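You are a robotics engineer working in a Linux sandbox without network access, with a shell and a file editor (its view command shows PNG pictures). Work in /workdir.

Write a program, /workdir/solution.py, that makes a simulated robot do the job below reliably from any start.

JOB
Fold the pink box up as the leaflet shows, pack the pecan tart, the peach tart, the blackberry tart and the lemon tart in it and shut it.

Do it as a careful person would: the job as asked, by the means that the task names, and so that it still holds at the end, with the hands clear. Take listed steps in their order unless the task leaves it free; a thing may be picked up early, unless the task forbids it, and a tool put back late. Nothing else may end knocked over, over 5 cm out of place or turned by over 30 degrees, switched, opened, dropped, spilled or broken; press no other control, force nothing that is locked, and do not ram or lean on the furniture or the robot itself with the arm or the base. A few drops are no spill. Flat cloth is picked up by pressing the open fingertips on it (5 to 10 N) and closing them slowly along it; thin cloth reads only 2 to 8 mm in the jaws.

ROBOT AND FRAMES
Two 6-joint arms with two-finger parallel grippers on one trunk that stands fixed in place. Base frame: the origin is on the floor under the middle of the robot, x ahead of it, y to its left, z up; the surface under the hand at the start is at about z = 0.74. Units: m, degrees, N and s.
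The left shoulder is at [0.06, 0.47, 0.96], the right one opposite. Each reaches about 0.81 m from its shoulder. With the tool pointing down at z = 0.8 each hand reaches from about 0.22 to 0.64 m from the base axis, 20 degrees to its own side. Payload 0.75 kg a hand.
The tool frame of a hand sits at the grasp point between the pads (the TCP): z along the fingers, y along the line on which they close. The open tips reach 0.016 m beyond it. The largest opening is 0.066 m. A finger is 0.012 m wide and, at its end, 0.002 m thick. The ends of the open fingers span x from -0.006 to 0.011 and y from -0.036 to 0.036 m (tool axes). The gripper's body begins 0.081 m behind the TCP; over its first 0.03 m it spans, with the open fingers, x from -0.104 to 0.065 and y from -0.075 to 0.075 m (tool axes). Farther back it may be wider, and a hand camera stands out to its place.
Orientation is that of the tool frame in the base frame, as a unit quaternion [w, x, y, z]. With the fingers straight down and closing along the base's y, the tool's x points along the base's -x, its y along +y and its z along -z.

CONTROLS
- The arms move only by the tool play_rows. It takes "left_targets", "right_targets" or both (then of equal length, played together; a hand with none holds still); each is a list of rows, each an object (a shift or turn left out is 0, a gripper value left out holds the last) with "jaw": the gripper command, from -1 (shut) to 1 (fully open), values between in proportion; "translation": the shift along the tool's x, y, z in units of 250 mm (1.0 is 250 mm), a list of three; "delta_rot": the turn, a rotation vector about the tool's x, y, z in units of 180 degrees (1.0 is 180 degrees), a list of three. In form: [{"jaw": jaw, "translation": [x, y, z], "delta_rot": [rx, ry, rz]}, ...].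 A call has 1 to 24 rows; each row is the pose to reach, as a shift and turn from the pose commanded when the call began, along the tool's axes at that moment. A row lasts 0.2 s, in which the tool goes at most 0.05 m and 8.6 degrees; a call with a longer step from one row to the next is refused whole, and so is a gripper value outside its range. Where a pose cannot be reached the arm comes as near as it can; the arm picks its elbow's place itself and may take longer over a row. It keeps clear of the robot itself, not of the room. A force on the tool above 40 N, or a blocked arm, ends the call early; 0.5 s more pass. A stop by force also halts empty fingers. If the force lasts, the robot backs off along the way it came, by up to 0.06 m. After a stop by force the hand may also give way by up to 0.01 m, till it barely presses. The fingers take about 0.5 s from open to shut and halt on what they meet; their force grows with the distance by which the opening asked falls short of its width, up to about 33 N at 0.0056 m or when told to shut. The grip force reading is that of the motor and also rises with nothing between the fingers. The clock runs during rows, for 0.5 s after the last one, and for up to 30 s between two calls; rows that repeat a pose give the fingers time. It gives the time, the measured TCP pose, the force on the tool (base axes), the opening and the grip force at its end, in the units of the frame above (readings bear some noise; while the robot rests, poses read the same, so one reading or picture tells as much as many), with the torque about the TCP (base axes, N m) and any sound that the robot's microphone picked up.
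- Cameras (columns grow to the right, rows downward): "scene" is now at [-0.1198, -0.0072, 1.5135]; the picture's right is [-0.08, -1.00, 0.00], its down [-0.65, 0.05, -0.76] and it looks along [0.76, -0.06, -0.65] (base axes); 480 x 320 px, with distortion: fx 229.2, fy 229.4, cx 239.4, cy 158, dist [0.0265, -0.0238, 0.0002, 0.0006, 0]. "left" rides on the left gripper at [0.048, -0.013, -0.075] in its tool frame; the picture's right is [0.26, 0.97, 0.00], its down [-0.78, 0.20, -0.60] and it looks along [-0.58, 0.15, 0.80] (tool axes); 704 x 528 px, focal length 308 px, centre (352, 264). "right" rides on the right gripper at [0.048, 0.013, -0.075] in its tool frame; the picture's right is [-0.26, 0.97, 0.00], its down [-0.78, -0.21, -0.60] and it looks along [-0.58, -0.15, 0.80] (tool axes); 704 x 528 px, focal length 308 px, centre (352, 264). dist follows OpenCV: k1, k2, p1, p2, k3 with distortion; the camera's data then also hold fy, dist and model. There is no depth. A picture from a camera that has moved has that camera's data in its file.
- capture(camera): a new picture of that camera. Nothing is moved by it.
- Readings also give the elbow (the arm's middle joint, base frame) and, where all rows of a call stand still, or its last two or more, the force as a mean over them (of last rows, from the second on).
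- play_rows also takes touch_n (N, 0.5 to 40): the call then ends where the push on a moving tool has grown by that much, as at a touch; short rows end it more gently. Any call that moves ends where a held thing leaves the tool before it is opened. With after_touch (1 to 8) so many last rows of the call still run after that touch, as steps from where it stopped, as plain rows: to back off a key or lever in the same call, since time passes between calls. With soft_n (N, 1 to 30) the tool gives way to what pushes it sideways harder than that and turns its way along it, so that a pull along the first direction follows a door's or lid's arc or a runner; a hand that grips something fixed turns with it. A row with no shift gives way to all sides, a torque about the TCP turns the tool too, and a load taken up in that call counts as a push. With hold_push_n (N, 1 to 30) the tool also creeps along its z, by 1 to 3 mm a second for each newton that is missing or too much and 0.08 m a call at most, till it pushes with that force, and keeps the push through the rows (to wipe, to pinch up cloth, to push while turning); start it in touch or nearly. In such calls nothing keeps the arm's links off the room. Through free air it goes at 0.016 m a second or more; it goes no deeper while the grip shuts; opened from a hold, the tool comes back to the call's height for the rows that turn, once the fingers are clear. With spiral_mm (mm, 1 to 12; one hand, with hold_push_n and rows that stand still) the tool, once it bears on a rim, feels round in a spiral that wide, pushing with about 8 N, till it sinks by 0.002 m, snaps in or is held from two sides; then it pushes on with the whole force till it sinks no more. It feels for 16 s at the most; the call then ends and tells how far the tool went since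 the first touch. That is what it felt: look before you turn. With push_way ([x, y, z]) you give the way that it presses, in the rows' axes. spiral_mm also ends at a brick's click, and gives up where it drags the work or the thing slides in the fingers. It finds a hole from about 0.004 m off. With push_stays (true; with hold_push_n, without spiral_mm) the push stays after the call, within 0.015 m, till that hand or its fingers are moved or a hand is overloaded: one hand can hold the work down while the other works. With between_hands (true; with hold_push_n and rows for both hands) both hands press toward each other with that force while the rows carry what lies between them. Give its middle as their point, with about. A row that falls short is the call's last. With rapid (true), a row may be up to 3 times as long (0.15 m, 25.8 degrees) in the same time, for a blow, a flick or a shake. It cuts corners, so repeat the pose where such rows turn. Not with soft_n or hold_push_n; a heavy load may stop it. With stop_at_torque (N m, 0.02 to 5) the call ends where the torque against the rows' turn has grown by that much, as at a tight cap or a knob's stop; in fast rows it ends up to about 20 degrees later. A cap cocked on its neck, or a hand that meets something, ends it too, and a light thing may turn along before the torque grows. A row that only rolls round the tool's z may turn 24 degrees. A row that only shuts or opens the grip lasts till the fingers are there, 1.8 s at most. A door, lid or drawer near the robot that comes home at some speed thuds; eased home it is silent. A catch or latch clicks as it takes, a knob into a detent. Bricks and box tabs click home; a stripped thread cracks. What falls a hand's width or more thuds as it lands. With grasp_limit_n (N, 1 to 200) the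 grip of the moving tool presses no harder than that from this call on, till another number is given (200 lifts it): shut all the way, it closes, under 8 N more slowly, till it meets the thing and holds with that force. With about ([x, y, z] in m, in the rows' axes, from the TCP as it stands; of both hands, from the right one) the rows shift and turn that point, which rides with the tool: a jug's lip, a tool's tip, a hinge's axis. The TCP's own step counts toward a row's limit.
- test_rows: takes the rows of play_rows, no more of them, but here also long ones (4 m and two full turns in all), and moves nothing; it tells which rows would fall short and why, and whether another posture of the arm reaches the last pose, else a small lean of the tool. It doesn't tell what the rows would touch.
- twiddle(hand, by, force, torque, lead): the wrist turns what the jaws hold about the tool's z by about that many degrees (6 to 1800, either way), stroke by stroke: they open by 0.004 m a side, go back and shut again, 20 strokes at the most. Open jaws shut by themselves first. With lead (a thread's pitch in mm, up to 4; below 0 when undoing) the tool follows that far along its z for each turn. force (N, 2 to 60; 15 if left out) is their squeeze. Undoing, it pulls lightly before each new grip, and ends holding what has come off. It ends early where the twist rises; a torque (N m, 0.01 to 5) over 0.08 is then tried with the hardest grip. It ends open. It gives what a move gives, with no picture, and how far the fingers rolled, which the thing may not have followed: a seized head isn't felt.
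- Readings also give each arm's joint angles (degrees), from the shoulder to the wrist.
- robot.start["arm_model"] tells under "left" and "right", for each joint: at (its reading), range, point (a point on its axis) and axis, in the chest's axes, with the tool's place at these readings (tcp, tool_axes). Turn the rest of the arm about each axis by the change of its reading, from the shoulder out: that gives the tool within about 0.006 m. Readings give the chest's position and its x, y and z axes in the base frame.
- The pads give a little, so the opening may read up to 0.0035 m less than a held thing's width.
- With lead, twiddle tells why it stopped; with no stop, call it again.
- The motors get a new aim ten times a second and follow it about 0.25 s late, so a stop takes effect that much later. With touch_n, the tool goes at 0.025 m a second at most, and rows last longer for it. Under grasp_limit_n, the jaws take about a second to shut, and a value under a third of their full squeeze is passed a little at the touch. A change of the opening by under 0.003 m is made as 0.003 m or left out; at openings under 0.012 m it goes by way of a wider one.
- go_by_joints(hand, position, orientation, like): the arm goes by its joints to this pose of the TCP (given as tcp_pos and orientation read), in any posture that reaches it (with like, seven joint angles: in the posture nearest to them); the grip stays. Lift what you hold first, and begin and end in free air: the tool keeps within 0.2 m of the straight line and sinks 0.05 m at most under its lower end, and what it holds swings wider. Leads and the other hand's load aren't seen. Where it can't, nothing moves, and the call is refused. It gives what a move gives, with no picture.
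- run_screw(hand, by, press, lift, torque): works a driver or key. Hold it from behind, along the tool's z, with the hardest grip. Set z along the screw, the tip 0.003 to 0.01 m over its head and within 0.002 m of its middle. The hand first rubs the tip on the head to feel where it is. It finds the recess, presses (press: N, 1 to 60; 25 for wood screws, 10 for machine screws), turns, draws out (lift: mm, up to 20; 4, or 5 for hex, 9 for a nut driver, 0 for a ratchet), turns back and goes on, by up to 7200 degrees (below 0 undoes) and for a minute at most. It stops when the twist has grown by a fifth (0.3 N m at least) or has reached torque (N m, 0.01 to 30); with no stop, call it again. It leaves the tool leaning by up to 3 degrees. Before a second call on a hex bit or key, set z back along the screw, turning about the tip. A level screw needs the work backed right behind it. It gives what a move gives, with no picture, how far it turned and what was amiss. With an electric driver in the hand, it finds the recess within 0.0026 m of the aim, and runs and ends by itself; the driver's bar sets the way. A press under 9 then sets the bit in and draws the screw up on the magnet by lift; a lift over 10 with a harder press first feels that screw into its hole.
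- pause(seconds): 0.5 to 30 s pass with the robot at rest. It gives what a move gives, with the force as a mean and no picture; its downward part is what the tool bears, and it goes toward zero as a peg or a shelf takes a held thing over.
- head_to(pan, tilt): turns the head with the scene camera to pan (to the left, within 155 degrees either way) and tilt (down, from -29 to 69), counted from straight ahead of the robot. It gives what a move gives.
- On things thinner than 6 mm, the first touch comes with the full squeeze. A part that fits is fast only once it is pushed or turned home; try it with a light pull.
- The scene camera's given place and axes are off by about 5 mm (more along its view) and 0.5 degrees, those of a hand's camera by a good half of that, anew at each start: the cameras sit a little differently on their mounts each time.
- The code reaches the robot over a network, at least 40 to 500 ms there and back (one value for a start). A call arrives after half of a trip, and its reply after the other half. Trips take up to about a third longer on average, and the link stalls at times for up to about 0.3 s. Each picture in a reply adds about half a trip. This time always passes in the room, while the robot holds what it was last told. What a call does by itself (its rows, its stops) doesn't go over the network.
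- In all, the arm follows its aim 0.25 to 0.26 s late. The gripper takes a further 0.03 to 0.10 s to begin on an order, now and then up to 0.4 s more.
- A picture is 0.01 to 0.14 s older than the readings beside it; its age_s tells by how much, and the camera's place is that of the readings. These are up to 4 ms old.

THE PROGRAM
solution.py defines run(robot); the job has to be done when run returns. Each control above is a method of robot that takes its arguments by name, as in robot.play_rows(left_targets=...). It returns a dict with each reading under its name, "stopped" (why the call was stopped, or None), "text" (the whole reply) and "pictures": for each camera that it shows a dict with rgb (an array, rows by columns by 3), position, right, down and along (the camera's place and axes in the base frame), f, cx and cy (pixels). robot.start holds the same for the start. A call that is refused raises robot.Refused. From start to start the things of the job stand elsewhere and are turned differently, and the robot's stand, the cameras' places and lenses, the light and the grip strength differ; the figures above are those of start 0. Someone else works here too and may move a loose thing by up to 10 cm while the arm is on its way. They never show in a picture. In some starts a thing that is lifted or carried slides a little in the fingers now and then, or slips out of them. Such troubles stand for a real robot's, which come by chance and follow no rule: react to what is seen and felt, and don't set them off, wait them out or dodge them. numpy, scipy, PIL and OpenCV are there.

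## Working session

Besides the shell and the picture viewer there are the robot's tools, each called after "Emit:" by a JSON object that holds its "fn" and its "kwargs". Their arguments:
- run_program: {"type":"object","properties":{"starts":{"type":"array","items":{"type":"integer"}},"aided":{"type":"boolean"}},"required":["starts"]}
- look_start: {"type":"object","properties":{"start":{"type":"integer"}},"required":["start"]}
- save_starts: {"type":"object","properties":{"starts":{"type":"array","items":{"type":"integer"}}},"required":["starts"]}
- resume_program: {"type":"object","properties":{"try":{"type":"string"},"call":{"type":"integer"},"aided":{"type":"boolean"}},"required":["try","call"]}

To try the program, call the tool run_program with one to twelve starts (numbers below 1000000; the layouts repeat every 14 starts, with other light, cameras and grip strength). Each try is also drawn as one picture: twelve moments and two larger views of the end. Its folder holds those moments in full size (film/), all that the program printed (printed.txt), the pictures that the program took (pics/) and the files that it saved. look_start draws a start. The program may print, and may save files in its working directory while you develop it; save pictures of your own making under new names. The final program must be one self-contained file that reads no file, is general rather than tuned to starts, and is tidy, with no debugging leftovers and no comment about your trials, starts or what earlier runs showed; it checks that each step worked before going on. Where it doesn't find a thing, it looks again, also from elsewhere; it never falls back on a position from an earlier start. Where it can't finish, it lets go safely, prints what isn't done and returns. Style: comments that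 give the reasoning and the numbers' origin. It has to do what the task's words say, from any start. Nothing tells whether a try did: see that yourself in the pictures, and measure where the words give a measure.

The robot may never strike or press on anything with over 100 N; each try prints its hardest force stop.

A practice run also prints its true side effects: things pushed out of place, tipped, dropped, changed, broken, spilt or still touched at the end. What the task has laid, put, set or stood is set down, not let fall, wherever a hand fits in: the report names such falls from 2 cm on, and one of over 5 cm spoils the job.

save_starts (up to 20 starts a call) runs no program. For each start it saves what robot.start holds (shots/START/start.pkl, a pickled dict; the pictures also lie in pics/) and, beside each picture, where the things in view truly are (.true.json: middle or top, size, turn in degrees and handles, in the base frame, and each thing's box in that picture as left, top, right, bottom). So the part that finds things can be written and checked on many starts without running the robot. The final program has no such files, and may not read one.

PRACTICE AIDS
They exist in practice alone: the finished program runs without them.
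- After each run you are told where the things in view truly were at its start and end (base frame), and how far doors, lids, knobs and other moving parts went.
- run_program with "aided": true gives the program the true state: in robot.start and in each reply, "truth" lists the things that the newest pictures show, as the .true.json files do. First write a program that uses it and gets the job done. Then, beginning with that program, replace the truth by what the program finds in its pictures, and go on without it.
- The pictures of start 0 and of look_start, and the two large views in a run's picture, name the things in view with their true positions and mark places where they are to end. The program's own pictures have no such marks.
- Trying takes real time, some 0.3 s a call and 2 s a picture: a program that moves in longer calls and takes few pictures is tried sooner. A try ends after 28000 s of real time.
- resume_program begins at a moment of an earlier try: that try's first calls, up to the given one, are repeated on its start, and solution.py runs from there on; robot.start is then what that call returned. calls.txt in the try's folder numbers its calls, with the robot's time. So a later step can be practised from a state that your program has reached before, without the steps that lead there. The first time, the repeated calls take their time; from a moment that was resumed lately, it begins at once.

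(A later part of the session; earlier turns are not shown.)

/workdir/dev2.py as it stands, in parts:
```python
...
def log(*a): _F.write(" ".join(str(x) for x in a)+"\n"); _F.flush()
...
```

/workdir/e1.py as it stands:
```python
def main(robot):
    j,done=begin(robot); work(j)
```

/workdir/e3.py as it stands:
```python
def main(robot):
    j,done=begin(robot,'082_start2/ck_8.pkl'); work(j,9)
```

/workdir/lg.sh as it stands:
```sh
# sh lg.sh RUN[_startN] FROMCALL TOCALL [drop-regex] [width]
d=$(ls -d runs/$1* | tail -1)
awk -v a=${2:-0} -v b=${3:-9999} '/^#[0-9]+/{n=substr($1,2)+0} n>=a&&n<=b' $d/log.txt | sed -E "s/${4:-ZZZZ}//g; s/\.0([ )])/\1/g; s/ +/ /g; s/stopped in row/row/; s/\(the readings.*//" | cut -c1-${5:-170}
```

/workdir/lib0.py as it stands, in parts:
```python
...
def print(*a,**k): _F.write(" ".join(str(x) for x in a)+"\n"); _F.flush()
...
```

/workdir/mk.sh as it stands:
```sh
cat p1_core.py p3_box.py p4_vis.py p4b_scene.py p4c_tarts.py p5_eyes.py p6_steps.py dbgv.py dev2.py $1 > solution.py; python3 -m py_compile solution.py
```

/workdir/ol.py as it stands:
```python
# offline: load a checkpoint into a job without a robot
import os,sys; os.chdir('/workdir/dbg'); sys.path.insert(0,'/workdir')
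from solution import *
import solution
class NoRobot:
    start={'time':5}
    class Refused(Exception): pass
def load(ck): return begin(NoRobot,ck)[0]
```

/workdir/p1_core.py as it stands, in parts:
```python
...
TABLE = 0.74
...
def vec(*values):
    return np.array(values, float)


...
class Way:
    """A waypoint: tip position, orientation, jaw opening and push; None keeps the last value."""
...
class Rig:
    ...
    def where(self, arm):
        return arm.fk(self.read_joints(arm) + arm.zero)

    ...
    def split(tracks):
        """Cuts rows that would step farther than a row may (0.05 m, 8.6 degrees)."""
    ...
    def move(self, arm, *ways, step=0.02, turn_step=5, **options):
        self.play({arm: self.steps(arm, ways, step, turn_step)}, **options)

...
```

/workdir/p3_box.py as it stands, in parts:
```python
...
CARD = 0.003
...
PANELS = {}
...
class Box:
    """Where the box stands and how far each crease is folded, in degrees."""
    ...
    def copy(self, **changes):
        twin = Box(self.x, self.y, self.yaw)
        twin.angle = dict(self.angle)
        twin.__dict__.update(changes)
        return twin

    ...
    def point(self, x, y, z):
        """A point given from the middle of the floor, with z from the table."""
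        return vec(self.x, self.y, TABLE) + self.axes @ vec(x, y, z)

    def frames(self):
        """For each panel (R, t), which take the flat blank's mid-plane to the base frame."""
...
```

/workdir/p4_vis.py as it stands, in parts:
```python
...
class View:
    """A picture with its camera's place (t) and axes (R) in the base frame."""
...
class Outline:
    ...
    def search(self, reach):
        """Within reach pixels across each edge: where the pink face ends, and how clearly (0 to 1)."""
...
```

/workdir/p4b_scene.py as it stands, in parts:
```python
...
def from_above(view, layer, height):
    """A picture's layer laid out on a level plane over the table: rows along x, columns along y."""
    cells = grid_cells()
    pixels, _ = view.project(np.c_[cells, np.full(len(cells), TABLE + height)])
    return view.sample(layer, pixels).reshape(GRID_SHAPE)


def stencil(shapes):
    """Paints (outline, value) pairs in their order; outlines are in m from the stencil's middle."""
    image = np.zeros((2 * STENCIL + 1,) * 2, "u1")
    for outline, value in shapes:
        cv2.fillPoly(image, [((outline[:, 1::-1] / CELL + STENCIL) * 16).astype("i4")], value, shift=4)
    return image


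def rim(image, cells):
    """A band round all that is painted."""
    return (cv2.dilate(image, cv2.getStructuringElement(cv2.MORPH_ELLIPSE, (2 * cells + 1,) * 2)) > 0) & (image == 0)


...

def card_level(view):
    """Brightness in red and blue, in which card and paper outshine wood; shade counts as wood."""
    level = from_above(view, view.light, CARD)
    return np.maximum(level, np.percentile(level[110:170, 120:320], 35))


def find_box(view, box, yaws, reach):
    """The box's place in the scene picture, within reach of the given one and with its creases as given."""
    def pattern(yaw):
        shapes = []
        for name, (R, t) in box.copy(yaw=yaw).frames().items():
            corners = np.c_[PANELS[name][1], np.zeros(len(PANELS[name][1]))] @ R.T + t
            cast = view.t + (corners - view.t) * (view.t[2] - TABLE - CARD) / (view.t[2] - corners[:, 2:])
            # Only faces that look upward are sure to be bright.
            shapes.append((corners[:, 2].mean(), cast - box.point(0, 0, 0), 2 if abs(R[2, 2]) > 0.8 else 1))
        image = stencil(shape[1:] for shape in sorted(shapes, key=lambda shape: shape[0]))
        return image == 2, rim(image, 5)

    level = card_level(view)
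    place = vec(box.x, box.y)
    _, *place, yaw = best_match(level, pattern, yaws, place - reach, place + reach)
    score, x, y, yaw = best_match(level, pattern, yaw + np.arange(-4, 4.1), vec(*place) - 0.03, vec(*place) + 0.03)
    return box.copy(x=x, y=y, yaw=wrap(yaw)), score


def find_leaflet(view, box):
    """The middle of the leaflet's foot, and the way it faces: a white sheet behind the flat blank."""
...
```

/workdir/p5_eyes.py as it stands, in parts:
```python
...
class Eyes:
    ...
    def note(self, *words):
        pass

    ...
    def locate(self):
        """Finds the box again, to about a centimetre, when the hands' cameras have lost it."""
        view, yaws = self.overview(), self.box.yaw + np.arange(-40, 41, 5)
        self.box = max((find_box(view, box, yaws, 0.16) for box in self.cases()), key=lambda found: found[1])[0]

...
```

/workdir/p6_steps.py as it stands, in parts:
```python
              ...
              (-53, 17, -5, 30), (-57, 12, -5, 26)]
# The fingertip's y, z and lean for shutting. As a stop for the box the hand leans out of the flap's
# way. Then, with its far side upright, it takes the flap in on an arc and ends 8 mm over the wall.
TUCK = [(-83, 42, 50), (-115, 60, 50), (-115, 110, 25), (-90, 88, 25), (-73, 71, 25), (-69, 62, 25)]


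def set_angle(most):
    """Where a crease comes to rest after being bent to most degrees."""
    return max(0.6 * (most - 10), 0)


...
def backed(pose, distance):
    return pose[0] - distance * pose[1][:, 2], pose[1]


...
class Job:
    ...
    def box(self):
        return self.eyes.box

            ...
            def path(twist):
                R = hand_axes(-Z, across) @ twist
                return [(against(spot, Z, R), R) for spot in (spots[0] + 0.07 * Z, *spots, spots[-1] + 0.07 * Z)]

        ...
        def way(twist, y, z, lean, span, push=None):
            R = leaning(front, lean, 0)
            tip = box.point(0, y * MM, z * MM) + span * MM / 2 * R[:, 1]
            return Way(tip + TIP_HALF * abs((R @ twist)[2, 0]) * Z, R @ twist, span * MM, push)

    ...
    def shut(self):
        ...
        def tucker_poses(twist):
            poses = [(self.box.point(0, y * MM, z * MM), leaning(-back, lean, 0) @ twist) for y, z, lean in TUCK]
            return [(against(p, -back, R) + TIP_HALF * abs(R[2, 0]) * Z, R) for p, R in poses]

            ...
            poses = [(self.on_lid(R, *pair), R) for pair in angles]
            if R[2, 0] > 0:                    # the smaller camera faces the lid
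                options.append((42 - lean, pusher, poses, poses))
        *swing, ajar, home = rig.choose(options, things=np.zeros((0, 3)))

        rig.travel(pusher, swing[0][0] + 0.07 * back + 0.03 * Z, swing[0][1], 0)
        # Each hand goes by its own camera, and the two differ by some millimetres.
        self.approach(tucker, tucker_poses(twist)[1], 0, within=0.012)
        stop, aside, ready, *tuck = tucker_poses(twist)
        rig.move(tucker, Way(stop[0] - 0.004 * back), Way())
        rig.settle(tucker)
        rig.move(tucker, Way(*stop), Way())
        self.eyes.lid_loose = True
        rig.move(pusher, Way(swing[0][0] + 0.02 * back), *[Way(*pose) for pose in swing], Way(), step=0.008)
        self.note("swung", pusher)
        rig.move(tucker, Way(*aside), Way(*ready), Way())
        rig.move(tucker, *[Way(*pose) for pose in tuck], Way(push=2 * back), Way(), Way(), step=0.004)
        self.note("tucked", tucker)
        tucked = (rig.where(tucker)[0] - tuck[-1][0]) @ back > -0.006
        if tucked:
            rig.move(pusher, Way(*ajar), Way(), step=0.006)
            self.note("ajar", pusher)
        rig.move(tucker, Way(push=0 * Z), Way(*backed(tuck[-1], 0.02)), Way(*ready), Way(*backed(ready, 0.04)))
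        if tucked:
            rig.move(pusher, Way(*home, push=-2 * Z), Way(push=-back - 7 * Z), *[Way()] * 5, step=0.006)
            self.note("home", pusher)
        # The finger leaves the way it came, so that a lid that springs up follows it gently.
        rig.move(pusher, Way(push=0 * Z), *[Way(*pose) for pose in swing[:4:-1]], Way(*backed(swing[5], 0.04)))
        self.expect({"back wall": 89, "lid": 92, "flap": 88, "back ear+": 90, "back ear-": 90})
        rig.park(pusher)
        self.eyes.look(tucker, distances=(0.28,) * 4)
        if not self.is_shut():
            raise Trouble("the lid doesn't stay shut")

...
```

View /workdir/dbg/a.png

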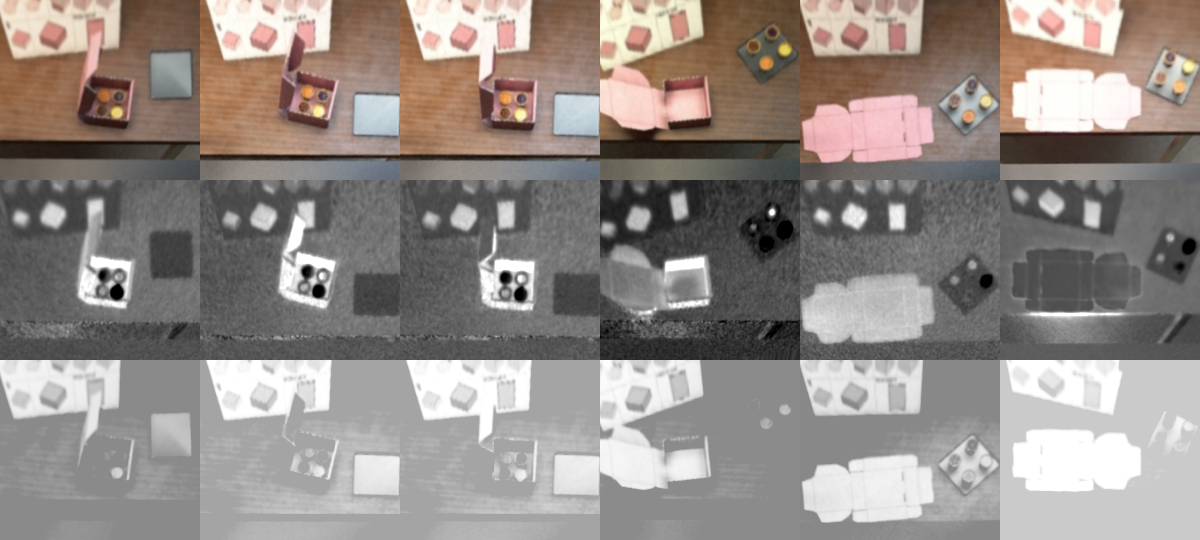

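```bash
cd /workdir && python3 - <<'E'
def rep(a,b,n=1):
    global s
    assert s.count(a)>=1,a
    s=s.replace(a,b)
s=open('p4b_scene.py').read()
old=s[s.index("def card_level"):s.index("    level = card_level(view)\n    place")]
new='''def card_level(view):
    """How unlike the table each place is: lit card and paper outshine wood, and card in shade is pinker."""
    layers = [from_above(view, layer, CARD) for layer in (view.light, view.pink)]
    light, pink = (layer - np.percentile(layer[110:170, 120:320], 35) for layer in layers)
    return np.maximum(light, np.clip(7 * (pink - 0.04), 0, 0.7))


def find_box(view, box, yaws, reach):
    """The box's place in the scene picture, within reach of the given one and with its creases as given."""
    def pattern(yaw):
        shapes = []
        for name, (R, t) in box.copy(yaw=yaw).frames().items():
            corners = t + PANELS[name][1] @ R[:, :2].T
            cast = view.t + (corners - view.t) * (view.t[2] - TABLE - CARD) / (view.t[2] - corners[:, 2:])
            shapes.append((cast - box.point(0, 0, 0), 1))
        image = stencil(shapes)
        return image > 0, rim(image, 5)

'''
s=s.replace(old,new)
open('p4b_scene.py','w').write(s)
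s=open('p5_eyes.py').read()
rep("yaws, 0.16)","yaws, 0.13)")
open('p5_eyes.py','w').write(s)

s=open('p6_steps.py').read()
old=s[s.index("# The fingertip's y, z and lean for shutting"):s.index("def set_angle")]
new='''# The fingertip's y, z and lean for shutting. As a stop for the box the hand leans out of the flap's
# way. Then, with its far side upright, it pushes the flap in. It goes level, since a push from above
# would only lower the lid, and 10 mm over the wall, since the flap presses it down by 5.
TUCK = [(-83, 42, 50), (-115, 60, 50), (-115, 64, 25), (-69, 64, 25)]


'''
s=s.replace(old,new)
rep("stop, aside, ready, *tuck = tucker_poses(twist)","stop, aside, ready, tuck = tucker_poses(twist)")
old=s[s.index("        rig.move(tucker, Way(*aside), Way(*ready), Way())"):s.index("        # The finger leaves the way it came")]
new='''        rig.move(tucker, Way(*aside))
        for lift in (0, 0.004, 0.008):
            rig.move(tucker, Way(ready[0] + lift * Z, ready[1], push=0 * Z), Way())
            rig.move(tucker, Way(tuck[0] + lift * Z, push=2 * back), Way(), Way(), step=0.004)
            self.note("tucked", tucker)
            tucked = (rig.where(tucker)[0] - tuck[0]) @ back > -0.005
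            if tucked:
                rig.move(pusher, Way(*ajar), Way(), step=0.006)
                self.note("ajar", pusher)
                break
        rig.move(tucker, Way(push=0 * Z), Way(*backed(ready, 0.01)), Way(*backed(ready, 0.06)))
        if tucked:
            rig.move(pusher, Way(*home, push=-2 * Z), Way(push=-back - 7 * Z), *[Way()] * 5, step=0.006)
            self.note("home", pusher)
'''
s=s.replace(old,new)
open('p6_steps.py','w').write(s)
E
sh mk.sh e3.py; cat > t13.py <<'E'
from ol import *
import glob,re
def mkview(f):
    v=View.__new__(View); v.__dict__.update(pickle.load(open(f,'rb'))); return v
for f in sorted(glob.glob('/workdir/runs/0[678]*/o005.pkl'))[-14:]:
    v=mkview(f); d=os.path.dirname(f)
    m=re.search(r'DONE find the things +\(([-\d. ]+)\)',open(d+'/log.txt').read())
    if not m: continue
    t=np.array(m.group(1).split(),float)
    b,s=find_box(v,Box(0.425,0.15,0),np.arange(-180,180,5),vec(0.225,0.45)); *l,ls=find_leaflet(v,b)
    print(d[-11:],(vec(b.x*1000,b.y*1000,b.yaw)-t).round(),round(float(s),2),l[0][:2].round(3),round(float(ls),2),re.search(r'scores.*?(\[.*?\])',open(d+'/log.txt').read()).group(1))
j=load('082_start3/ck_8.pkl')
for f,t,loose in (('084_start3/o569',(427,-25,-7),1),('083_start2/o522',(442,-49,-13),1),('082_start2/o496',(423,-55,-3),1),('082_start3/o542',(419,-95,-1),1),('080_start1/o3*',(420,44,6),0)):
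    v=mkview(sorted(glob.glob('/workdir/runs/'+f+'*'))[0]); j.eyes.overview=lambda:v; j.eyes.lid_loose=loose; o=[]; b0=j.box
    for dx,dy in ((0,0),(.07,.07),(-.07,.07),(.07,-.07)):
        j.eyes.box=b0.copy(x=t[0]/1000+dx,y=t[1]/1000+dy,yaw=t[2]+15); j.eyes.locate(); b=j.box; o.append((vec(b.x*1000,b.y*1000,b.yaw)-t).round())
    j.eyes.box=b0; print(f,*o)
E
python3 t13.py
```

```text
/068_start1 [6. 6. 1.] 3.72 [0.644 0.184] 2.37 [0.644 0.18  0.74 ]
/068_start8 [-1. -1. -1.] 4.74 [0.668 0.024] 2.5 [0.668 0.032 0.74 ]
/080_start0 [-6. -2.  0.] 4.6 [0.66  0.192] 2.15 [0.66  0.196 0.74 ]
/080_start1 [6. 6. 1.] 3.73 [0.644 0.184] 2.37 [0.644 0.18  0.74 ]
081_start12 [ 2. 13. -1.] 1.13 [0.688 0.152] 1.99 [0.684 0.152 0.74 ]
/081_start7 [ -9. -20.  -1.] 1.93 [0.612 0.136] 2.84 [0.608 0.132 0.74 ]
082_start13 [-6.  3.  1.] 3.66 [0.64  0.132] 2.6 [0.64  0.132 0.74 ]
/082_start2 [-2.  3.  0.] 2.79 [0.64  0.092] 2.75 [0.64  0.092 0.74 ]
/082_start3 [  3. -10.   0.] 3.35 [0.648 0.136] 2.47 [0.648 0.136 0.74 ]
/082_start4 [ 4. 10. -1.] 3.72 [0.656 0.248] 2.23 [0.652 0.248 0.74 ]
084_start3/o569 [ -3. -11.   4.] [ -3. -19.  -2.] [  1. -15.  -4.] [-3. -7.  4.]
083_start2/o522 [-6.  1. -4.] [-10.  -3.   0.] [-6. -3. -1.] [-6.  9.  3.]
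082_start2/o496 [-3. 51.  1.] [-7. 11.  8.] [-7.  7. 13.] [-3. 59.  1.]
082_start3/o542 [-3. -9.  1.] [ -3. -17.   1.] [  1. -13.   1.] [-3. -1.  6.]
080_start1/o3* [4. 4. 2.] [4. 8. 3.] [8. 8. 1.] [ 4. 12.  0.]
```

Emit:
{"fn": "resume_program", "kwargs": {"try": "082_start2", "call": 452, "aided": true}}

```text
start 2: the program ran to its end; ended at 1022 s after 25 calls; force stops 0; side effects: none; picture: runs/085_start2/film.png
truly, at the start (base frame, m): pink box middle [0.366, 0.053, 0.741], turned -15.0 degrees; pecan tart middle [0.362, -0.354, 0.755], turned -2.0 degrees; pink box inside top [0.366, 0.055, 0.743], turned -15.0 degrees; peach tart middle [0.444, -0.356, 0.755], turned 35.0 degrees; blackberry tart middle [0.365, -0.264, 0.755], turned 72.0 degrees; lemon tart middle [0.447, -0.266, 0.755], turned 109.0 degrees; pink box left front ear middle [0.239, -0.024, 0.741], turned to -0.0 degrees (shut 90.0, open 0.0); pink box front wall middle [0.338, -0.05, 0.741], turned to -0.0 degrees (shut 90.0, open 0.0); pink box wall top middle [0.33, -0.078, 0.741], turned to -0.0 degrees (shut 90.0, open 0.0); pink box inner wall middle [0.323, -0.106, 0.741], turned to 0.0 degrees (shut 90.0, open 0.0); pink box left side middle [0.267, 0.08, 0.741], turned to -0.0 degrees (shut 90.0, open 0.0); small baking sheet middle [0.405, -0.31, 0.744], turned -2.0 degrees; pink box right front ear middle [0.436, -0.077, 0.741], turned to -0.0 degrees (shut 90.0, open 0.0); pink box right side middle [0.464, 0.026, 0.741], turned to -0.0 degrees (shut 90.0, open 0.0); pink box left back ear middle [0.295, 0.183, 0.741], turned to 0.0 degrees (shut 90.0, open 0.0); pink box back wall middle [0.394, 0.157, 0.741], turned to -0.0 degrees (shut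 90.0, open 0.0)
truly, at the end (base frame, m): pink box middle [0.422, -0.043, 0.741], turned 0.0 degrees; pecan tart middle [0.393, -0.013, 0.754], turned 134.0 degrees; peach tart middle [0.453, -0.012, 0.754], turned -130.0 degrees; blackberry tart middle [0.452, -0.074, 0.754], turned 177.0 degrees; small baking sheet middle [0.405, -0.31, 0.744], turned -2.0 degrees; pink box wall top middle [0.422, -0.122, 0.793], turned to 81.4 degrees (shut 90.0, open 0.0); pink box front wall middle [0.422, -0.125, 0.767], turned to 89.5 degrees (shut 90.0, open 0.0); pink box inner wall middle [0.422, -0.118, 0.768], turned to 97.7 degrees (shut 90.0, open 0.0); pink box lid flap middle [0.422, -0.114, 0.765], turned to 85.5 degrees (shut 90.0, open 0.0)
truly, parts that move: pink box left front ear turns from 90 (shut) to 0 (open) degrees: -0 at the start, -0 to 89.6 on the way, 89.6 at the end; pink box front wall turns from 90 (shut) to 0 (open) degrees: -0 at the start, -0 to 89.5 on the way, 89.5 at the end; pink box wall top turns from 90 (shut) to 0 (open) degrees: -0 at the start, -0 to 81.4 on the way, 81.4 at the end; pink box inner wall turns from 90 (shut) to 0 (open) degrees: 0 at the start, 0 to 97.8 on the way, 97.7 at the end; pink box left side turns from 90 (shut) to 0 (open) degrees: -0 at the start, -0 to 89.6 on the way, 89.6 at the end; pink box right front ear turns from 90 (shut) to 0 (open) degrees: -0 at the start, -0 to -0 on the way, -0 at the end; pink box right side turns from 90 (shut) to 0 (open) degrees: -0 at the start, -0 to 89.6 on the way, 89.6 at the end; pink box left back ear turns from 90 (shut) to 0 (open) degrees: 0 at the start, 0 to 89.5 on the way, 89.5 at the end
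```

```bash
cd /workdir; D='(S|FE|BE)[+-]=(8|9)[0-9]|(FW|WT|IW)=[-0-9]+|sd [0-9. ]+'; sh lg.sh 085 0 999 "$D" 170 | head -14
```

```text
LOOK79 (419.8 -40.4 0.6) BW=23 LID=2 sup 184/203 | true (419 -42 0) BW=26 LID=-1
LOOK80 (422.6 -36.8 -0.3) sup 110/174 | true (420 -42 -1) 
#465 swung L e[ 3.1 2.4 -0.2] F[-5 8 3] w0 (420 -41 -1) BW=90 LID=69 W+=89 W-=90 FL=61
#468 tucked R e[ 1.6 -0.2 -0.5] F[-6 -6 -1] w0.3 (422 -42 0) BW=90 LID=68 W+=89 W-=90 FL=105
#469 ajar L e[6.3 2. 5.4] F[-6 9 8] w0 (423 -44 0) BW=90 LID=75 W+=89 W-=90 FL=107
#471 home L e[ 3.7 2.8 -4.6] F[1 3 7] w0 (422 -43 0) BW=89 LID=94 W+=89 W-=90 FL=86
LOOK81 (423.3 -39.4 0.2) sup 191/246 | true (422 -43 0) 
#475 DONE shut the lid (422 -43 0) LID=94 W+=89 W-=90 FL=86
CK 9 call 475 t 1016.1
#477 END (422 -43 0) FL=86
```

```bash
cd /workdir && python3 - <<'E'
def rep(a,b,n=1):
    global s
    assert s.count(a)>=1,a
    s=s.replace(a,b)
s=open('p4b_scene.py').read()
rep("def card_level(view):","def card_level(view, shaded=False):")
rep("np.clip(7 * (pink - 0.04), 0, 0.7))","np.clip(7 * (pink - 0.04), 0, 0.7) * shaded)")
rep("    level = card_level(view)\n    place","    level = card_level(view, shaded=box.angle[\"side+\"] > 30)\n    place")
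open('p4b_scene.py','w').write(s)
s=open('p6_steps.py').read()
rep("(-69, 64, 25)]","(-70, 64, 25)]")
open('p6_steps.py','w').write(s)
E
sh mk.sh e1.py
```

```text
(no output)
```

Emit:
{"fn": "run_program", "kwargs": {"starts": [15,17,19,20,23,24,25], "aided": true}}

```text
start 15: the program ran to its end; ended at 1423 s after 571 calls; force stops 2, the hardest at 40 N; side effects: none; picture: runs/086_start15/film.png
truly, at the start (base frame, m): pink box middle [0.434, 0.191, 0.741], turned -159.0 degrees; pecan tart middle [0.645, -0.214, 0.755], turned -143.0 degrees; pink box inside top [0.435, 0.189, 0.743], turned -159.0 degrees; peach tart middle [0.58, -0.264, 0.755], turned -106.0 degrees; blackberry tart middle [0.699, -0.286, 0.755], turned -69.0 degrees; lemon tart middle [0.634, -0.336, 0.755], turned -32.0 degrees; pink box lid flap middle [0.546, -0.095, 0.741], turned to 0.0 degrees (shut 90.0, open 0.0); pink box right side middle [0.339, 0.153, 0.741], turned to -0.0 degrees (shut 90.0, open 0.0); small baking sheet middle [0.639, -0.275, 0.744], turned -143.0 degrees; pink box right back ear middle [0.378, 0.054, 0.741], turned to 0.0 degrees (shut 90.0, open 0.0); pink box right lid wing middle [0.426, -0.041, 0.741], turned to 0.0 degrees (shut 90.0, open 0.0); pink box right front ear middle [0.3, 0.253, 0.741], turned to -0.0 degrees (shut 90.0, open 0.0); pink box back wall middle [0.473, 0.091, 0.741], turned to -0.0 degrees (shut 90.0, open 0.0); pink box lid middle [0.511, -0.004, 0.741], turned to 0.0 degrees (shut 90.0, open 0.0); pink box front wall middle [0.395, 0.29, 0.741], turned to -0.0 degrees (shut 90.0, open 0.0); pink box wall top middle [0.384, 0.317, 0.741], turned to -0.0 degrees (shut 90.0, open 0.0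)
truly, at the end (base frame, m): pink box middle [0.42, -0.032, 0.741], turned 1.0 degrees; pecan tart middle [0.445, -0.002, 0.754], turned -127.0 degrees; pink box inside top [0.42, -0.031, 0.743], turned 1.0 degrees; peach tart middle [0.389, -0.003, 0.754], turned 28.0 degrees; blackberry tart middle [0.447, -0.061, 0.754], turned -131.0 degrees; pink box wall top middle [0.421, -0.111, 0.793], turned to 81.3 degrees (shut 90.0, open 0.0); pink box front wall middle [0.421, -0.114, 0.767], turned to 89.5 degrees (shut 90.0, open 0.0); pink box inner wall middle [0.421, -0.107, 0.768], turned to 97.8 degrees (shut 90.0, open 0.0); pink box lid flap middle [0.421, -0.102, 0.772], turned to 87.3 degrees (shut 90.0, open 0.0); small baking sheet middle [0.639, -0.275, 0.744], turned -143.0 degrees
truly, parts that move: pink box lid flap turns from 90 (shut) to 0 (open) degrees: 0 at the start, 0 to 123.2 on the way, 87.3 at the end; pink box right side turns from 90 (shut) to 0 (open) degrees: -0 at the start, -0 to 142.9 on the way, 89.5 at the end; pink box right back ear turns from 90 (shut) to 0 (open) degrees: 0 at the start, -18.1 to 143.2 on the way, 89.4 at the end; pink box right lid wing turns from 90 (shut) to 0 (open) degrees: 0 at the start, 0 to 158.6 on the way, 89.6 at the end; pink box right front ear turns from 90 (shut) to 0 (open) degrees: -0 at the start, -18.1 to 167.2 on the way, 89.9 at the end; pink box back wall turns from 90 (shut) to 0 (open) degrees: -0 at the start, -0.7 to 90.5 on the way, 87.5 at the end; pink box lid turns from 90 (shut) to 0 (open) degrees: 0 at the start, -1.6 to 92.4 on the way, 92.4 at the end; pink box front wall turns from 90 (shut) to 0 (open) degrees: -0 at the start, -0 to 90.8 on the way, 89.5 at the end

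start 17: the program ran to its end; ended at 1067 s after 511 calls; force stops 1, the hardest at 40 N; side effects: none; picture: runs/086_start17/film.png
truly, at the start (base frame, m): pink box middle [0.469, 0.258, 0.741], turned 24.0 degrees; pecan tart middle [0.511, -0.235, 0.755], turned -88.0 degrees; pink box inside top [0.468, 0.26, 0.743], turned 24.0 degrees; peach tart middle [0.514, -0.317, 0.755], turned -51.0 degrees; blackberry tart middle [0.601, -0.231, 0.755], turned -14.0 degrees; lemon tart middle [0.604, -0.313, 0.755], turned 23.0 degrees; pink box left front ear middle [0.419, 0.119, 0.741], turned to -0.0 degrees (shut 90.0, open 0.0); pink box left side middle [0.375, 0.217, 0.741], turned to -0.0 degrees (shut 90.0, open 0.0); pink box front wall middle [0.512, 0.16, 0.741], turned to -0.0 degrees (shut 90.0, open 0.0); pink box wall top middle [0.524, 0.134, 0.741], turned to -0.0 degrees (shut 90.0, open 0.0); pink box left back ear middle [0.333, 0.315, 0.741], turned to 0.0 degrees (shut 90.0, open 0.0); pink box inner wall middle [0.535, 0.108, 0.741], turned to 0.0 degrees (shut 90.0, open 0.0); small baking sheet middle [0.558, -0.274, 0.744], turned -88.0 degrees; pink box back wall middle [0.426, 0.356, 0.741], turned to -0.0 degrees (shut 90.0, open 0.0); pink box right front ear middle [0.606, 0.201, 0.741], turned to -0.0 degrees (shut 90.0, open 0.0); pink box right side middle [0.563, 0.299, 0.741], turned to -0.0 degrees (shut 90.0, open 0.0)
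truly, at the end (base frame, m): pink box middle [0.422, -0.038, 0.741], turned 1.0 degrees; pecan tart middle [0.39, -0.01, 0.754], turned -103.0 degrees; pink box inside top [0.422, -0.036, 0.743], turned 1.0 degrees; peach tart middle [0.452, -0.006, 0.754], turned 131.0 degrees; blackberry tart middle [0.452, -0.067, 0.754], turned -57.0 degrees; small baking sheet middle [0.558, -0.274, 0.744], turned -88.0 degrees; pink box wall top middle [0.423, -0.116, 0.793], turned to 80.6 degrees (shut 90.0, open 0.0); pink box front wall middle [0.423, -0.12, 0.767], turned to 89.5 degrees (shut 90.0, open 0.0); pink box inner wall middle [0.423, -0.112, 0.768], turned to 98.5 degrees (shut 90.0, open 0.0); pink box lid flap middle [0.423, -0.109, 0.765], turned to 88.1 degrees (shut 90.0, open 0.0)
truly, parts that move: pink box left front ear turns from 90 (shut) to 0 (open) degrees: -0 at the start, -11.3 to 154 on the way, 89.6 at the end; pink box left side turns from 90 (shut) to 0 (open) degrees: -0 at the start, -0 to 140 on the way, 89.5 at the end; pink box front wall turns from 90 (shut) to 0 (open) degrees: -0 at the start, -0 to 90.6 on the way, 89.5 at the end; pink box wall top turns from 90 (shut) to 0 (open) degrees: -0 at the start, -0.1 to 97.4 on the way, 80.6 at the end; pink box left back ear turns from 90 (shut) to 0 (open) degrees: 0 at the start, -11.3 to 142.7 on the way, 89.8 at the end; pink box inner wall turns from 90 (shut) to 0 (open) degrees: 0 at the start, 0 to 111.8 on the way, 98.5 at the end; pink box back wall turns from 90 (shut) to 0 (open) degrees: -0 at the start, -0.9 to 90.4 on the way, 90.3 at the end; pink box right front ear turns from 90 (shut) to 0 (open) degrees: -0 at the start, -18.2 to 160.9 on the way, 89.6 at the end

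start 19: the program ran to its end; ended at 1243 s after 511 calls; force stops 0; side effects: none; picture: runs/086_start19/film.png
truly, at the start (base frame, m): pink box middle [0.477, 0.072, 0.741], turned -9.0 degrees; pecan tart middle [0.458, -0.381, 0.755], turned 41.0 degrees; pink box inside top [0.478, 0.074, 0.743], turned -9.0 degrees; peach tart middle [0.52, -0.328, 0.755], turned 78.0 degrees; blackberry tart middle [0.399, -0.313, 0.755], turned 115.0 degrees; lemon tart middle [0.461, -0.26, 0.755], turned 152.0 degrees; small baking sheet middle [0.459, -0.32, 0.744], turned 41.0 degrees; pink box left front ear middle [0.36, -0.018, 0.741], turned to -0.0 degrees (shut 90.0, open 0.0); pink box left side middle [0.376, 0.088, 0.741], turned to -0.0 degrees (shut 90.0, open 0.0); pink box front wall middle [0.461, -0.034, 0.741], turned to -0.0 degrees (shut 90.0, open 0.0); pink box wall top middle [0.456, -0.062, 0.741], turned to -0.0 degrees (shut 90.0, open 0.0); pink box inner wall middle [0.452, -0.09, 0.741], turned to 0.0 degrees (shut 90.0, open 0.0); pink box left back ear middle [0.393, 0.194, 0.741], turned to 0.0 degrees (shut 90.0, open 0.0); pink box right front ear middle [0.561, -0.05, 0.741], turned to -0.0 degrees (shut 90.0, open 0.0); pink box back wall middle [0.494, 0.178, 0.741], turned to -0.0 degrees (shut 90.0, open 0.0); pink box right side middle [0.578, 0.056, 0.741], turned to -0.0 degrees (shut 90.0, open 0.0)
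truly, at the end (base frame, m): pink box middle [0.419, -0.039, 0.741], turned 1.0 degrees; pecan tart middle [0.447, -0.007, 0.754], turned -122.0 degrees; peach tart middle [0.388, -0.007, 0.754], turned -148.0 degrees; blackberry tart middle [0.448, -0.067, 0.754], turned -151.0 degrees; small baking sheet middle [0.459, -0.32, 0.744], turned 41.0 degrees; pink box wall top middle [0.42, -0.118, 0.793], turned to 80.8 degrees (shut 90.0, open 0.0); pink box front wall middle [0.42, -0.121, 0.767], turned to 89.5 degrees (shut 90.0, open 0.0); pink box inner wall middle [0.42, -0.114, 0.768], turned to 98.3 degrees (shut 90.0, open 0.0); pink box lid flap middle [0.42, -0.109, 0.77], turned to 86.9 degrees (shut 90.0, open 0.0)
truly, parts that move: pink box left front ear turns from 90 (shut) to 0 (open) degrees: -0 at the start, -14.1 to 158.7 on the way, 89.6 at the end; pink box left side turns from 90 (shut) to 0 (open) degrees: -0 at the start, -0 to 141.4 on the way, 89.5 at the end; pink box front wall turns from 90 (shut) to 0 (open) degrees: -0 at the start, -0 to 90.5 on the way, 89.5 at the end; pink box wall top turns from 90 (shut) to 0 (open) degrees: -0 at the start, -0.1 to 97.9 on the way, 80.8 at the end; pink box inner wall turns from 90 (shut) to 0 (open) degrees: 0 at the start, 0 to 111 on the way, 98.3 at the end; pink box left back ear turns from 90 (shut) to 0 (open) degrees: 0 at the start, -14.1 to 151.5 on the way, 84.5 at the end; pink box right front ear turns from 90 (shut) to 0 (open) degrees: -0 at the start, -23.6 to 147.1 on the way, 89.6 at the end; pink box back wall turns from 90 (shut) to 0 (open) degrees: -0 at the start, -0.1 to 90.2 on the way, 87.5 at the end

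start 20: the program ran to its end; ended at 1275 s after 504 calls; force stops 0; side effects: none; picture: runs/086_start20/film.png
truly, at the start (base frame, m): pink box middle [0.468, 0.009, 0.741], turned 6.0 degrees; pecan tart middle [0.444, -0.359, 0.755], turned 104.0 degrees; pink box inside top [0.467, 0.01, 0.743], turned 6.0 degrees; peach tart middle [0.425, -0.279, 0.755], turned 141.0 degrees; blackberry tart middle [0.357, -0.38, 0.755], turned 178.0 degrees; lemon tart middle [0.338, -0.3, 0.755], turned -145.0 degrees; pink box left side middle [0.366, -0.003, 0.741], turned to -0.0 degrees (shut 90.0, open 0.0); pink box left front ear middle [0.378, -0.109, 0.741], turned to -0.0 degrees (shut 90.0, open 0.0); pink box left back ear middle [0.355, 0.104, 0.741], turned to 0.0 degrees (shut 90.0, open 0.0); pink box front wall middle [0.479, -0.098, 0.741], turned to -0.0 degrees (shut 90.0, open 0.0); pink box back wall middle [0.456, 0.115, 0.741], turned to -0.0 degrees (shut 90.0, open 0.0); pink box wall top middle [0.482, -0.127, 0.741], turned to -0.0 degrees (shut 90.0, open 0.0); pink box inner wall middle [0.485, -0.155, 0.741], turned to 0.0 degrees (shut 90.0, open 0.0); pink box left lid wing middle [0.353, 0.21, 0.741], turned to 0.0 degrees (shut 90.0, open 0.0); small baking sheet middle [0.391, -0.33, 0.744], turned 104.0 degrees; pink box right side middle [0.569, 0.02, 0.741], turned to -0.0 degrees (shut 90.0, open 0.0)
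truly, at the end (base frame, m): pink box middle [0.425, -0.041, 0.741], turned 1.0 degrees; pecan tart middle [0.392, -0.009, 0.754], turned 58.0 degrees; peach tart middle [0.455, -0.01, 0.754], turned -40.0 degrees; blackberry tart middle [0.455, -0.068, 0.754], turned -61.0 degrees; lemon tart middle [0.396, -0.071, 0.754], turned -130.0 degrees; small baking sheet middle [0.391, -0.33, 0.744], turned 104.0 degrees; pink box wall top middle [0.425, -0.119, 0.793], turned to 79.1 degrees (shut 90.0, open 0.0); pink box front wall middle [0.425, -0.123, 0.767], turned to 89.6 degrees (shut 90.0, open 0.0); pink box inner wall middle [0.425, -0.115, 0.769], turned to 100.0 degrees (shut 90.0, open 0.0); pink box lid flap middle [0.425, -0.112, 0.765], turned to 86.7 degrees (shut 90.0, open 0.0); spindle holder middle [0.45, 0.77, 0.769], turned -90.0 degrees
truly, parts that move: pink box left side turns from 90 (shut) to 0 (open) degrees: -0 at the start, -0 to 141.8 on the way, 89.5 at the end; pink box left front ear turns from 90 (shut) to 0 (open) degrees: -0 at the start, -14.8 to 151.1 on the way, 89.6 at the end; pink box left back ear turns from 90 (shut) to 0 (open) degrees: 0 at the start, -14.8 to 143.4 on the way, 89.5 at the end; pink box front wall turns from 90 (shut) to 0 (open) degrees: -0 at the start, -0 to 90.7 on the way, 89.6 at the end; pink box back wall turns from 90 (shut) to 0 (open) degrees: -0 at the start, -0.6 to 89.1 on the way, 89.1 at the end; pink box wall top turns from 90 (shut) to 0 (open) degrees: -0 at the start, -0.1 to 97.5 on the way, 79.1 at the end; pink box inner wall turns from 90 (shut) to 0 (open) degrees: 0 at the start, 0 to 118.1 on the way, 100 at the end; pink box left lid wing turns from 90 (shut) to 0 (open)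 degrees: 0 at the start, 0 to 159.3 on the way, 90.4 at the end

start 23: the program ran to its end; ended at 1342 s after 585 calls; force stops 4, the hardest at 40 N; side effects: none; picture: runs/086_start23/film.png
truly, at the start (base frame, m): pink box middle [0.473, 0.034, 0.741], turned 7.0 degrees; pecan tart middle [0.4, -0.243, 0.755], turned -99.0 degrees; pink box inside top [0.473, 0.036, 0.743], turned 7.0 degrees; peach tart middle [0.388, -0.324, 0.755], turned -62.0 degrees; blackberry tart middle [0.489, -0.257, 0.755], turned -25.0 degrees; lemon tart middle [0.477, -0.338, 0.755], turned 12.0 degrees; small baking sheet middle [0.438, -0.291, 0.744], turned -99.0 degrees; pink box left side middle [0.372, 0.021, 0.741], turned to -0.0 degrees (shut 90.0, open 0.0); pink box left back ear middle [0.359, 0.127, 0.741], turned to 0.0 degrees (shut 90.0, open 0.0); pink box left front ear middle [0.385, -0.085, 0.741], turned to -0.0 degrees (shut 90.0, open 0.0); pink box inner wall middle [0.493, -0.129, 0.741], turned to 0.0 degrees (shut 90.0, open 0.0); pink box back wall middle [0.46, 0.141, 0.741], turned to -0.0 degrees (shut 90.0, open 0.0); pink box left lid wing middle [0.356, 0.234, 0.741], turned to 0.0 degrees (shut 90.0, open 0.0); pink box wall top middle [0.49, -0.101, 0.741], turned to -0.0 degrees (shut 90.0, open 0.0); pink box front wall middle [0.486, -0.072, 0.741], turned to -0.0 degrees (shut 90.0, open 0.0); pink box lid middle [0.447, 0.242, 0.741], turned to 0.0 degrees (shut 90.0, open 0.0)
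truly, at the end (base frame, m): pink box middle [0.422, -0.006, 0.741], turned 1.0 degrees; pecan tart middle [0.39, 0.02, 0.754], turned -112.0 degrees; pink box inside top [0.422, -0.004, 0.743], turned 1.0 degrees; peach tart middle [0.45, 0.02, 0.754], turned 117.0 degrees; blackberry tart middle [0.453, -0.04, 0.754], turned 79.0 degrees; lemon tart middle [0.39, -0.042, 0.754], turned 41.0 degrees; pink box lid flap middle [0.418, 0.269, 0.831], turned to 66.3 degrees (shut 90.0, open 0.0); small baking sheet middle [0.438, -0.291, 0.744], turned -99.0 degrees; pink box left lid wing middle [0.347, 0.191, 0.804], turned to 90.0 degrees (shut 90.0, open 0.0); pink box lid middle [0.419, 0.196, 0.785], turned to -1.3 degrees (shut 90.0, open 0.0); pink box right lid wing middle [0.492, 0.193, 0.804], turned to 87.9 degrees (shut 90.0, open 0.0); pink box wall top middle [0.423, -0.085, 0.793], turned to 81.0 degrees (shut 90.0, open 0.0); pink box front wall middle [0.423, -0.088, 0.767], turned to 89.5 degrees (shut 90.0, open 0.0); pink box inner wall middle [0.423, -0.081, 0.768], turned to 98.1 degrees (shut 90.0, open 0.0); pink box back wall middle [0.42, 0.099, 0.751], turned to 20.6 degrees (shut 90.0, open 0.0); pink box left back ear middle [0.372, 0.077, 0.768], turned to 79.7 degrees (shut 90.0, open 0.0)
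truly, parts that move: pink box left side turns from 90 (shut) to 0 (open) degrees: -0 at the start, -0 to 140.4 on the way, 88.7 at the end; pink box left back ear turns from 90 (shut) to 0 (open) degrees: 0 at the start, -12 to 142.4 on the way, 79.7 at the end; pink box left front ear turns from 90 (shut) to 0 (open) degrees: -0 at the start, -12 to 153.4 on the way, 89.6 at the end; pink box inner wall turns from 90 (shut) to 0 (open) degrees: 0 at the start, 0 to 110.6 on the way, 98.1 at the end; pink box back wall turns from 90 (shut) to 0 (open) degrees: -0 at the start, -1.1 to 67.8 on the way, 20.6 at the end; pink box left lid wing turns from 90 (shut) to 0 (open) degrees: 0 at the start, 0 to 158.5 on the way, 90 at the end; pink box wall top turns from 90 (shut) to 0 (open) degrees: -0 at the start, -0.1 to 97.7 on the way, 81 at the end; pink box front wall turns from 90 (shut) to 0 (open) degrees: -0 at the start, -0 to 90.7 on the way, 89.5 at the end

start 24: the program ran to its end; ended at 1106 s after 506 calls; force stops 0; side effects: none; picture: runs/086_start24/film.png
truly, at the start (base frame, m): pink box middle [0.419, 0.103, 0.741], turned 18.0 degrees; pecan tart middle [0.498, -0.234, 0.755], turned -151.0 degrees; pink box inside top [0.418, 0.104, 0.743], turned 18.0 degrees; peach tart middle [0.427, -0.274, 0.755], turned -114.0 degrees; blackberry tart middle [0.542, -0.313, 0.755], turned -77.0 degrees; lemon tart middle [0.471, -0.353, 0.755], turned -40.0 degrees; pink box left front ear middle [0.356, -0.032, 0.741], turned to -0.0 degrees (shut 90.0, open 0.0); pink box left side middle [0.322, 0.07, 0.741], turned to -0.0 degrees (shut 90.0, open 0.0); pink box front wall middle [0.452, 0.001, 0.741], turned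 to -0.0 degrees (shut 90.0, open 0.0); pink box wall top middle [0.461, -0.027, 0.741], turned to -0.0 degrees (shut 90.0, open 0.0); pink box inner wall middle [0.47, -0.054, 0.741], turned to -0.0 degrees (shut 90.0, open 0.0); pink box left back ear middle [0.288, 0.172, 0.741], turned to 0.0 degrees (shut 90.0, open 0.0); small baking sheet middle [0.484, -0.293, 0.744], turned -151.0 degrees; pink box right front ear middle [0.549, 0.033, 0.741], turned to -0.0 degrees (shut 90.0, open 0.0); pink box back wall middle [0.385, 0.204, 0.741], turned to -0.0 degrees (shut 90.0, open 0.0); pink box right side middle [0.516, 0.135, 0.741], turned to -0.0 degrees (shut 90.0, open 0.0)
truly, at the end (base frame, m): pink box middle [0.421, -0.039, 0.741], turned 1.0 degrees; pecan tart middle [0.391, -0.006, 0.754], turned -125.0 degrees; peach tart middle [0.45, -0.006, 0.754], turned 64.0 degrees; blackberry tart middle [0.451, -0.066, 0.754], turned 43.0 degrees; lemon tart middle [0.391, -0.069, 0.754], turned -11.0 degrees; small baking sheet middle [0.484, -0.293, 0.744], turned -151.0 degrees; pink box wall top middle [0.422, -0.117, 0.793], turned to 81.4 degrees (shut 90.0, open 0.0); pink box front wall middle [0.422, -0.12, 0.767], turned to 89.5 degrees (shut 90.0, open 0.0); pink box inner wall middle [0.422, -0.113, 0.768], turned to 97.7 degrees (shut 90.0, open 0.0); pink box lid flap middle [0.422, -0.109, 0.765], turned to 86.2 degrees (shut 90.0, open 0.0)
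truly, parts that move: pink box left front ear turns from 90 (shut) to 0 (open) degrees: -0 at the start, -22.7 to 144.9 on the way, 89.6 at the end; pink box left side turns from 90 (shut) to 0 (open) degrees: -0 at the start, -0 to 146.8 on the way, 89.6 at the end; pink box front wall turns from 90 (shut) to 0 (open) degrees: -0 at the start, -0 to 90.6 on the way, 89.5 at the end; pink box wall top turns from 90 (shut) to 0 (open) degrees: -0 at the start, -0.1 to 98.7 on the way, 81.4 at the end; pink box inner wall turns from 90 (shut) to 0 (open) degrees: -0 at the start, -0 to 112 on the way, 97.7 at the end; pink box left back ear turns from 90 (shut) to 0 (open) degrees: 0 at the start, -23 to 149.5 on the way, 89.5 at the end; pink box right front ear turns from 90 (shut) to 0 (open) degrees: -0 at the start, -20.5 to 158.6 on the way, 89.6 at the end; pink box back wall turns from 90 (shut) to 0 (open) degrees: -0 at the start, -0.1 to 89.7 on the way, 88.7 at the end

start 25: the program ran to its end; ended at 116 s after 60 calls; force stops 0; side effects: none; picture: runs/086_start25/film.png
truly, at the start (base frame, m): pink box middle [0.437, 0.082, 0.741], turned -7.0 degrees; pecan tart middle [0.542, -0.351, 0.755], turned 49.0 degrees; pink box inside top [0.437, 0.083, 0.743], turned -7.0 degrees; peach tart middle [0.597, -0.289, 0.755], turned 86.0 degrees; blackberry tart middle [0.475, -0.292, 0.755], turned 123.0 degrees; lemon tart middle [0.529, -0.23, 0.755], turned 160.0 degrees; pink box left front ear middle [0.323, -0.013, 0.741], turned to -0.0 degrees (shut 90.0, open 0.0); pink box left side middle [0.335, 0.094, 0.741], turned to -0.0 degrees (shut 90.0, open 0.0); pink box front wall middle [0.424, -0.025, 0.741],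 turned to -0.0 degrees (shut 90.0, open 0.0); pink box wall top middle [0.421, -0.054, 0.741], turned to -0.0 degrees (shut 90.0, open 0.0); pink box inner wall middle [0.417, -0.082, 0.741], turned to 0.0 degrees (shut 90.0, open 0.0); pink box left back ear middle [0.348, 0.2, 0.741], turned to 0.0 degrees (shut 90.0, open 0.0); pink box right front ear middle [0.525, -0.037, 0.741], turned to -0.0 degrees (shut 90.0, open 0.0); pink box back wall middle [0.449, 0.188, 0.741], turned to -0.0 degrees (shut 90.0, open 0.0); pink box right side middle [0.538, 0.07, 0.741], turned to -0.0 degrees (shut 90.0, open 0.0); pink box right back ear middle [0.55, 0.176, 0.741], turned to 0.0 degrees (shut 90.0, open 0.0)
truly, at the end (base frame, m): pink box middle [0.437, 0.082, 0.741], turned -7.0 degrees; pecan tart middle [0.542, -0.351, 0.755], turned 49.0 degrees; pink box inside top [0.437, 0.083, 0.743], turned -7.0 degrees; peach tart middle [0.597, -0.289, 0.755], turned 86.0 degrees; blackberry tart middle [0.475, -0.292, 0.755], turned 123.0 degrees; lemon tart middle [0.529, -0.23, 0.755], turned 160.0 degrees; pink box left lid wing middle [0.37, 0.303, 0.741], turned to 0.0 degrees (shut 90.0, open 0.0); pink box lid flap middle [0.472, 0.386, 0.741], turned to 0.0 degrees (shut 90.0, open 0.0); pink box lid middle [0.461, 0.29, 0.741], turned to 0.0 degrees (shut 90.0, open 0.0); pink box left back ear middle [0.348, 0.2, 0.741], turned to 0.0 degrees (shut 90.0, open 0.0); small baking sheet middle [0.536, -0.291, 0.744], turned 49.0 degrees; pink box right lid wing middle [0.552, 0.282, 0.741], turned to 0.0 degrees (shut 90.0, open 0.0); pink box back wall middle [0.449, 0.188, 0.741], turned to -0.0 degrees (shut 90.0, open 0.0); pink box right back ear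 middle [0.55, 0.176, 0.741], turned to 0.0 degrees (shut 90.0, open 0.0); pink box left side middle [0.335, 0.094, 0.741], turned to -0.0 degrees (shut 90.0, open 0.0); pink box inner wall middle [0.417, -0.082, 0.741], turned to 0.0 degrees (shut 90.0, open 0.0)
truly, parts that move: pink box left front ear turns from 90 (shut) to 0 (open) degrees: -0 at the start, -0 to -0 on the way, -0 at the end; pink box left side turns from 90 (shut) to 0 (open) degrees: -0 at the start, -0 to -0 on the way, -0 at the end; pink box front wall turns from 90 (shut) to 0 (open) degrees: -0 at the start, -0 to -0 on the way, -0 at the end; pink box wall top turns from 90 (shut) to 0 (open) degrees: -0 at the start, -0 to -0 on the way, -0 at the end; pink box inner wall turns from 90 (shut) to 0 (open) degrees: 0 at the start, 0 to 0 on the way, 0 at the end; pink box left back ear turns from 90 (shut) to 0 (open) degrees: 0 at the start, 0 to 0 on the way, 0 at the end; pink box right front ear turns from 90 (shut) to 0 (open) degrees: -0 at the start, -0 to -0 on the way, -0 at the end; pink box back wall turns from 90 (shut) to 0 (open) degrees: -0 at the start, -0 to -0 on the way, -0 at the end
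```

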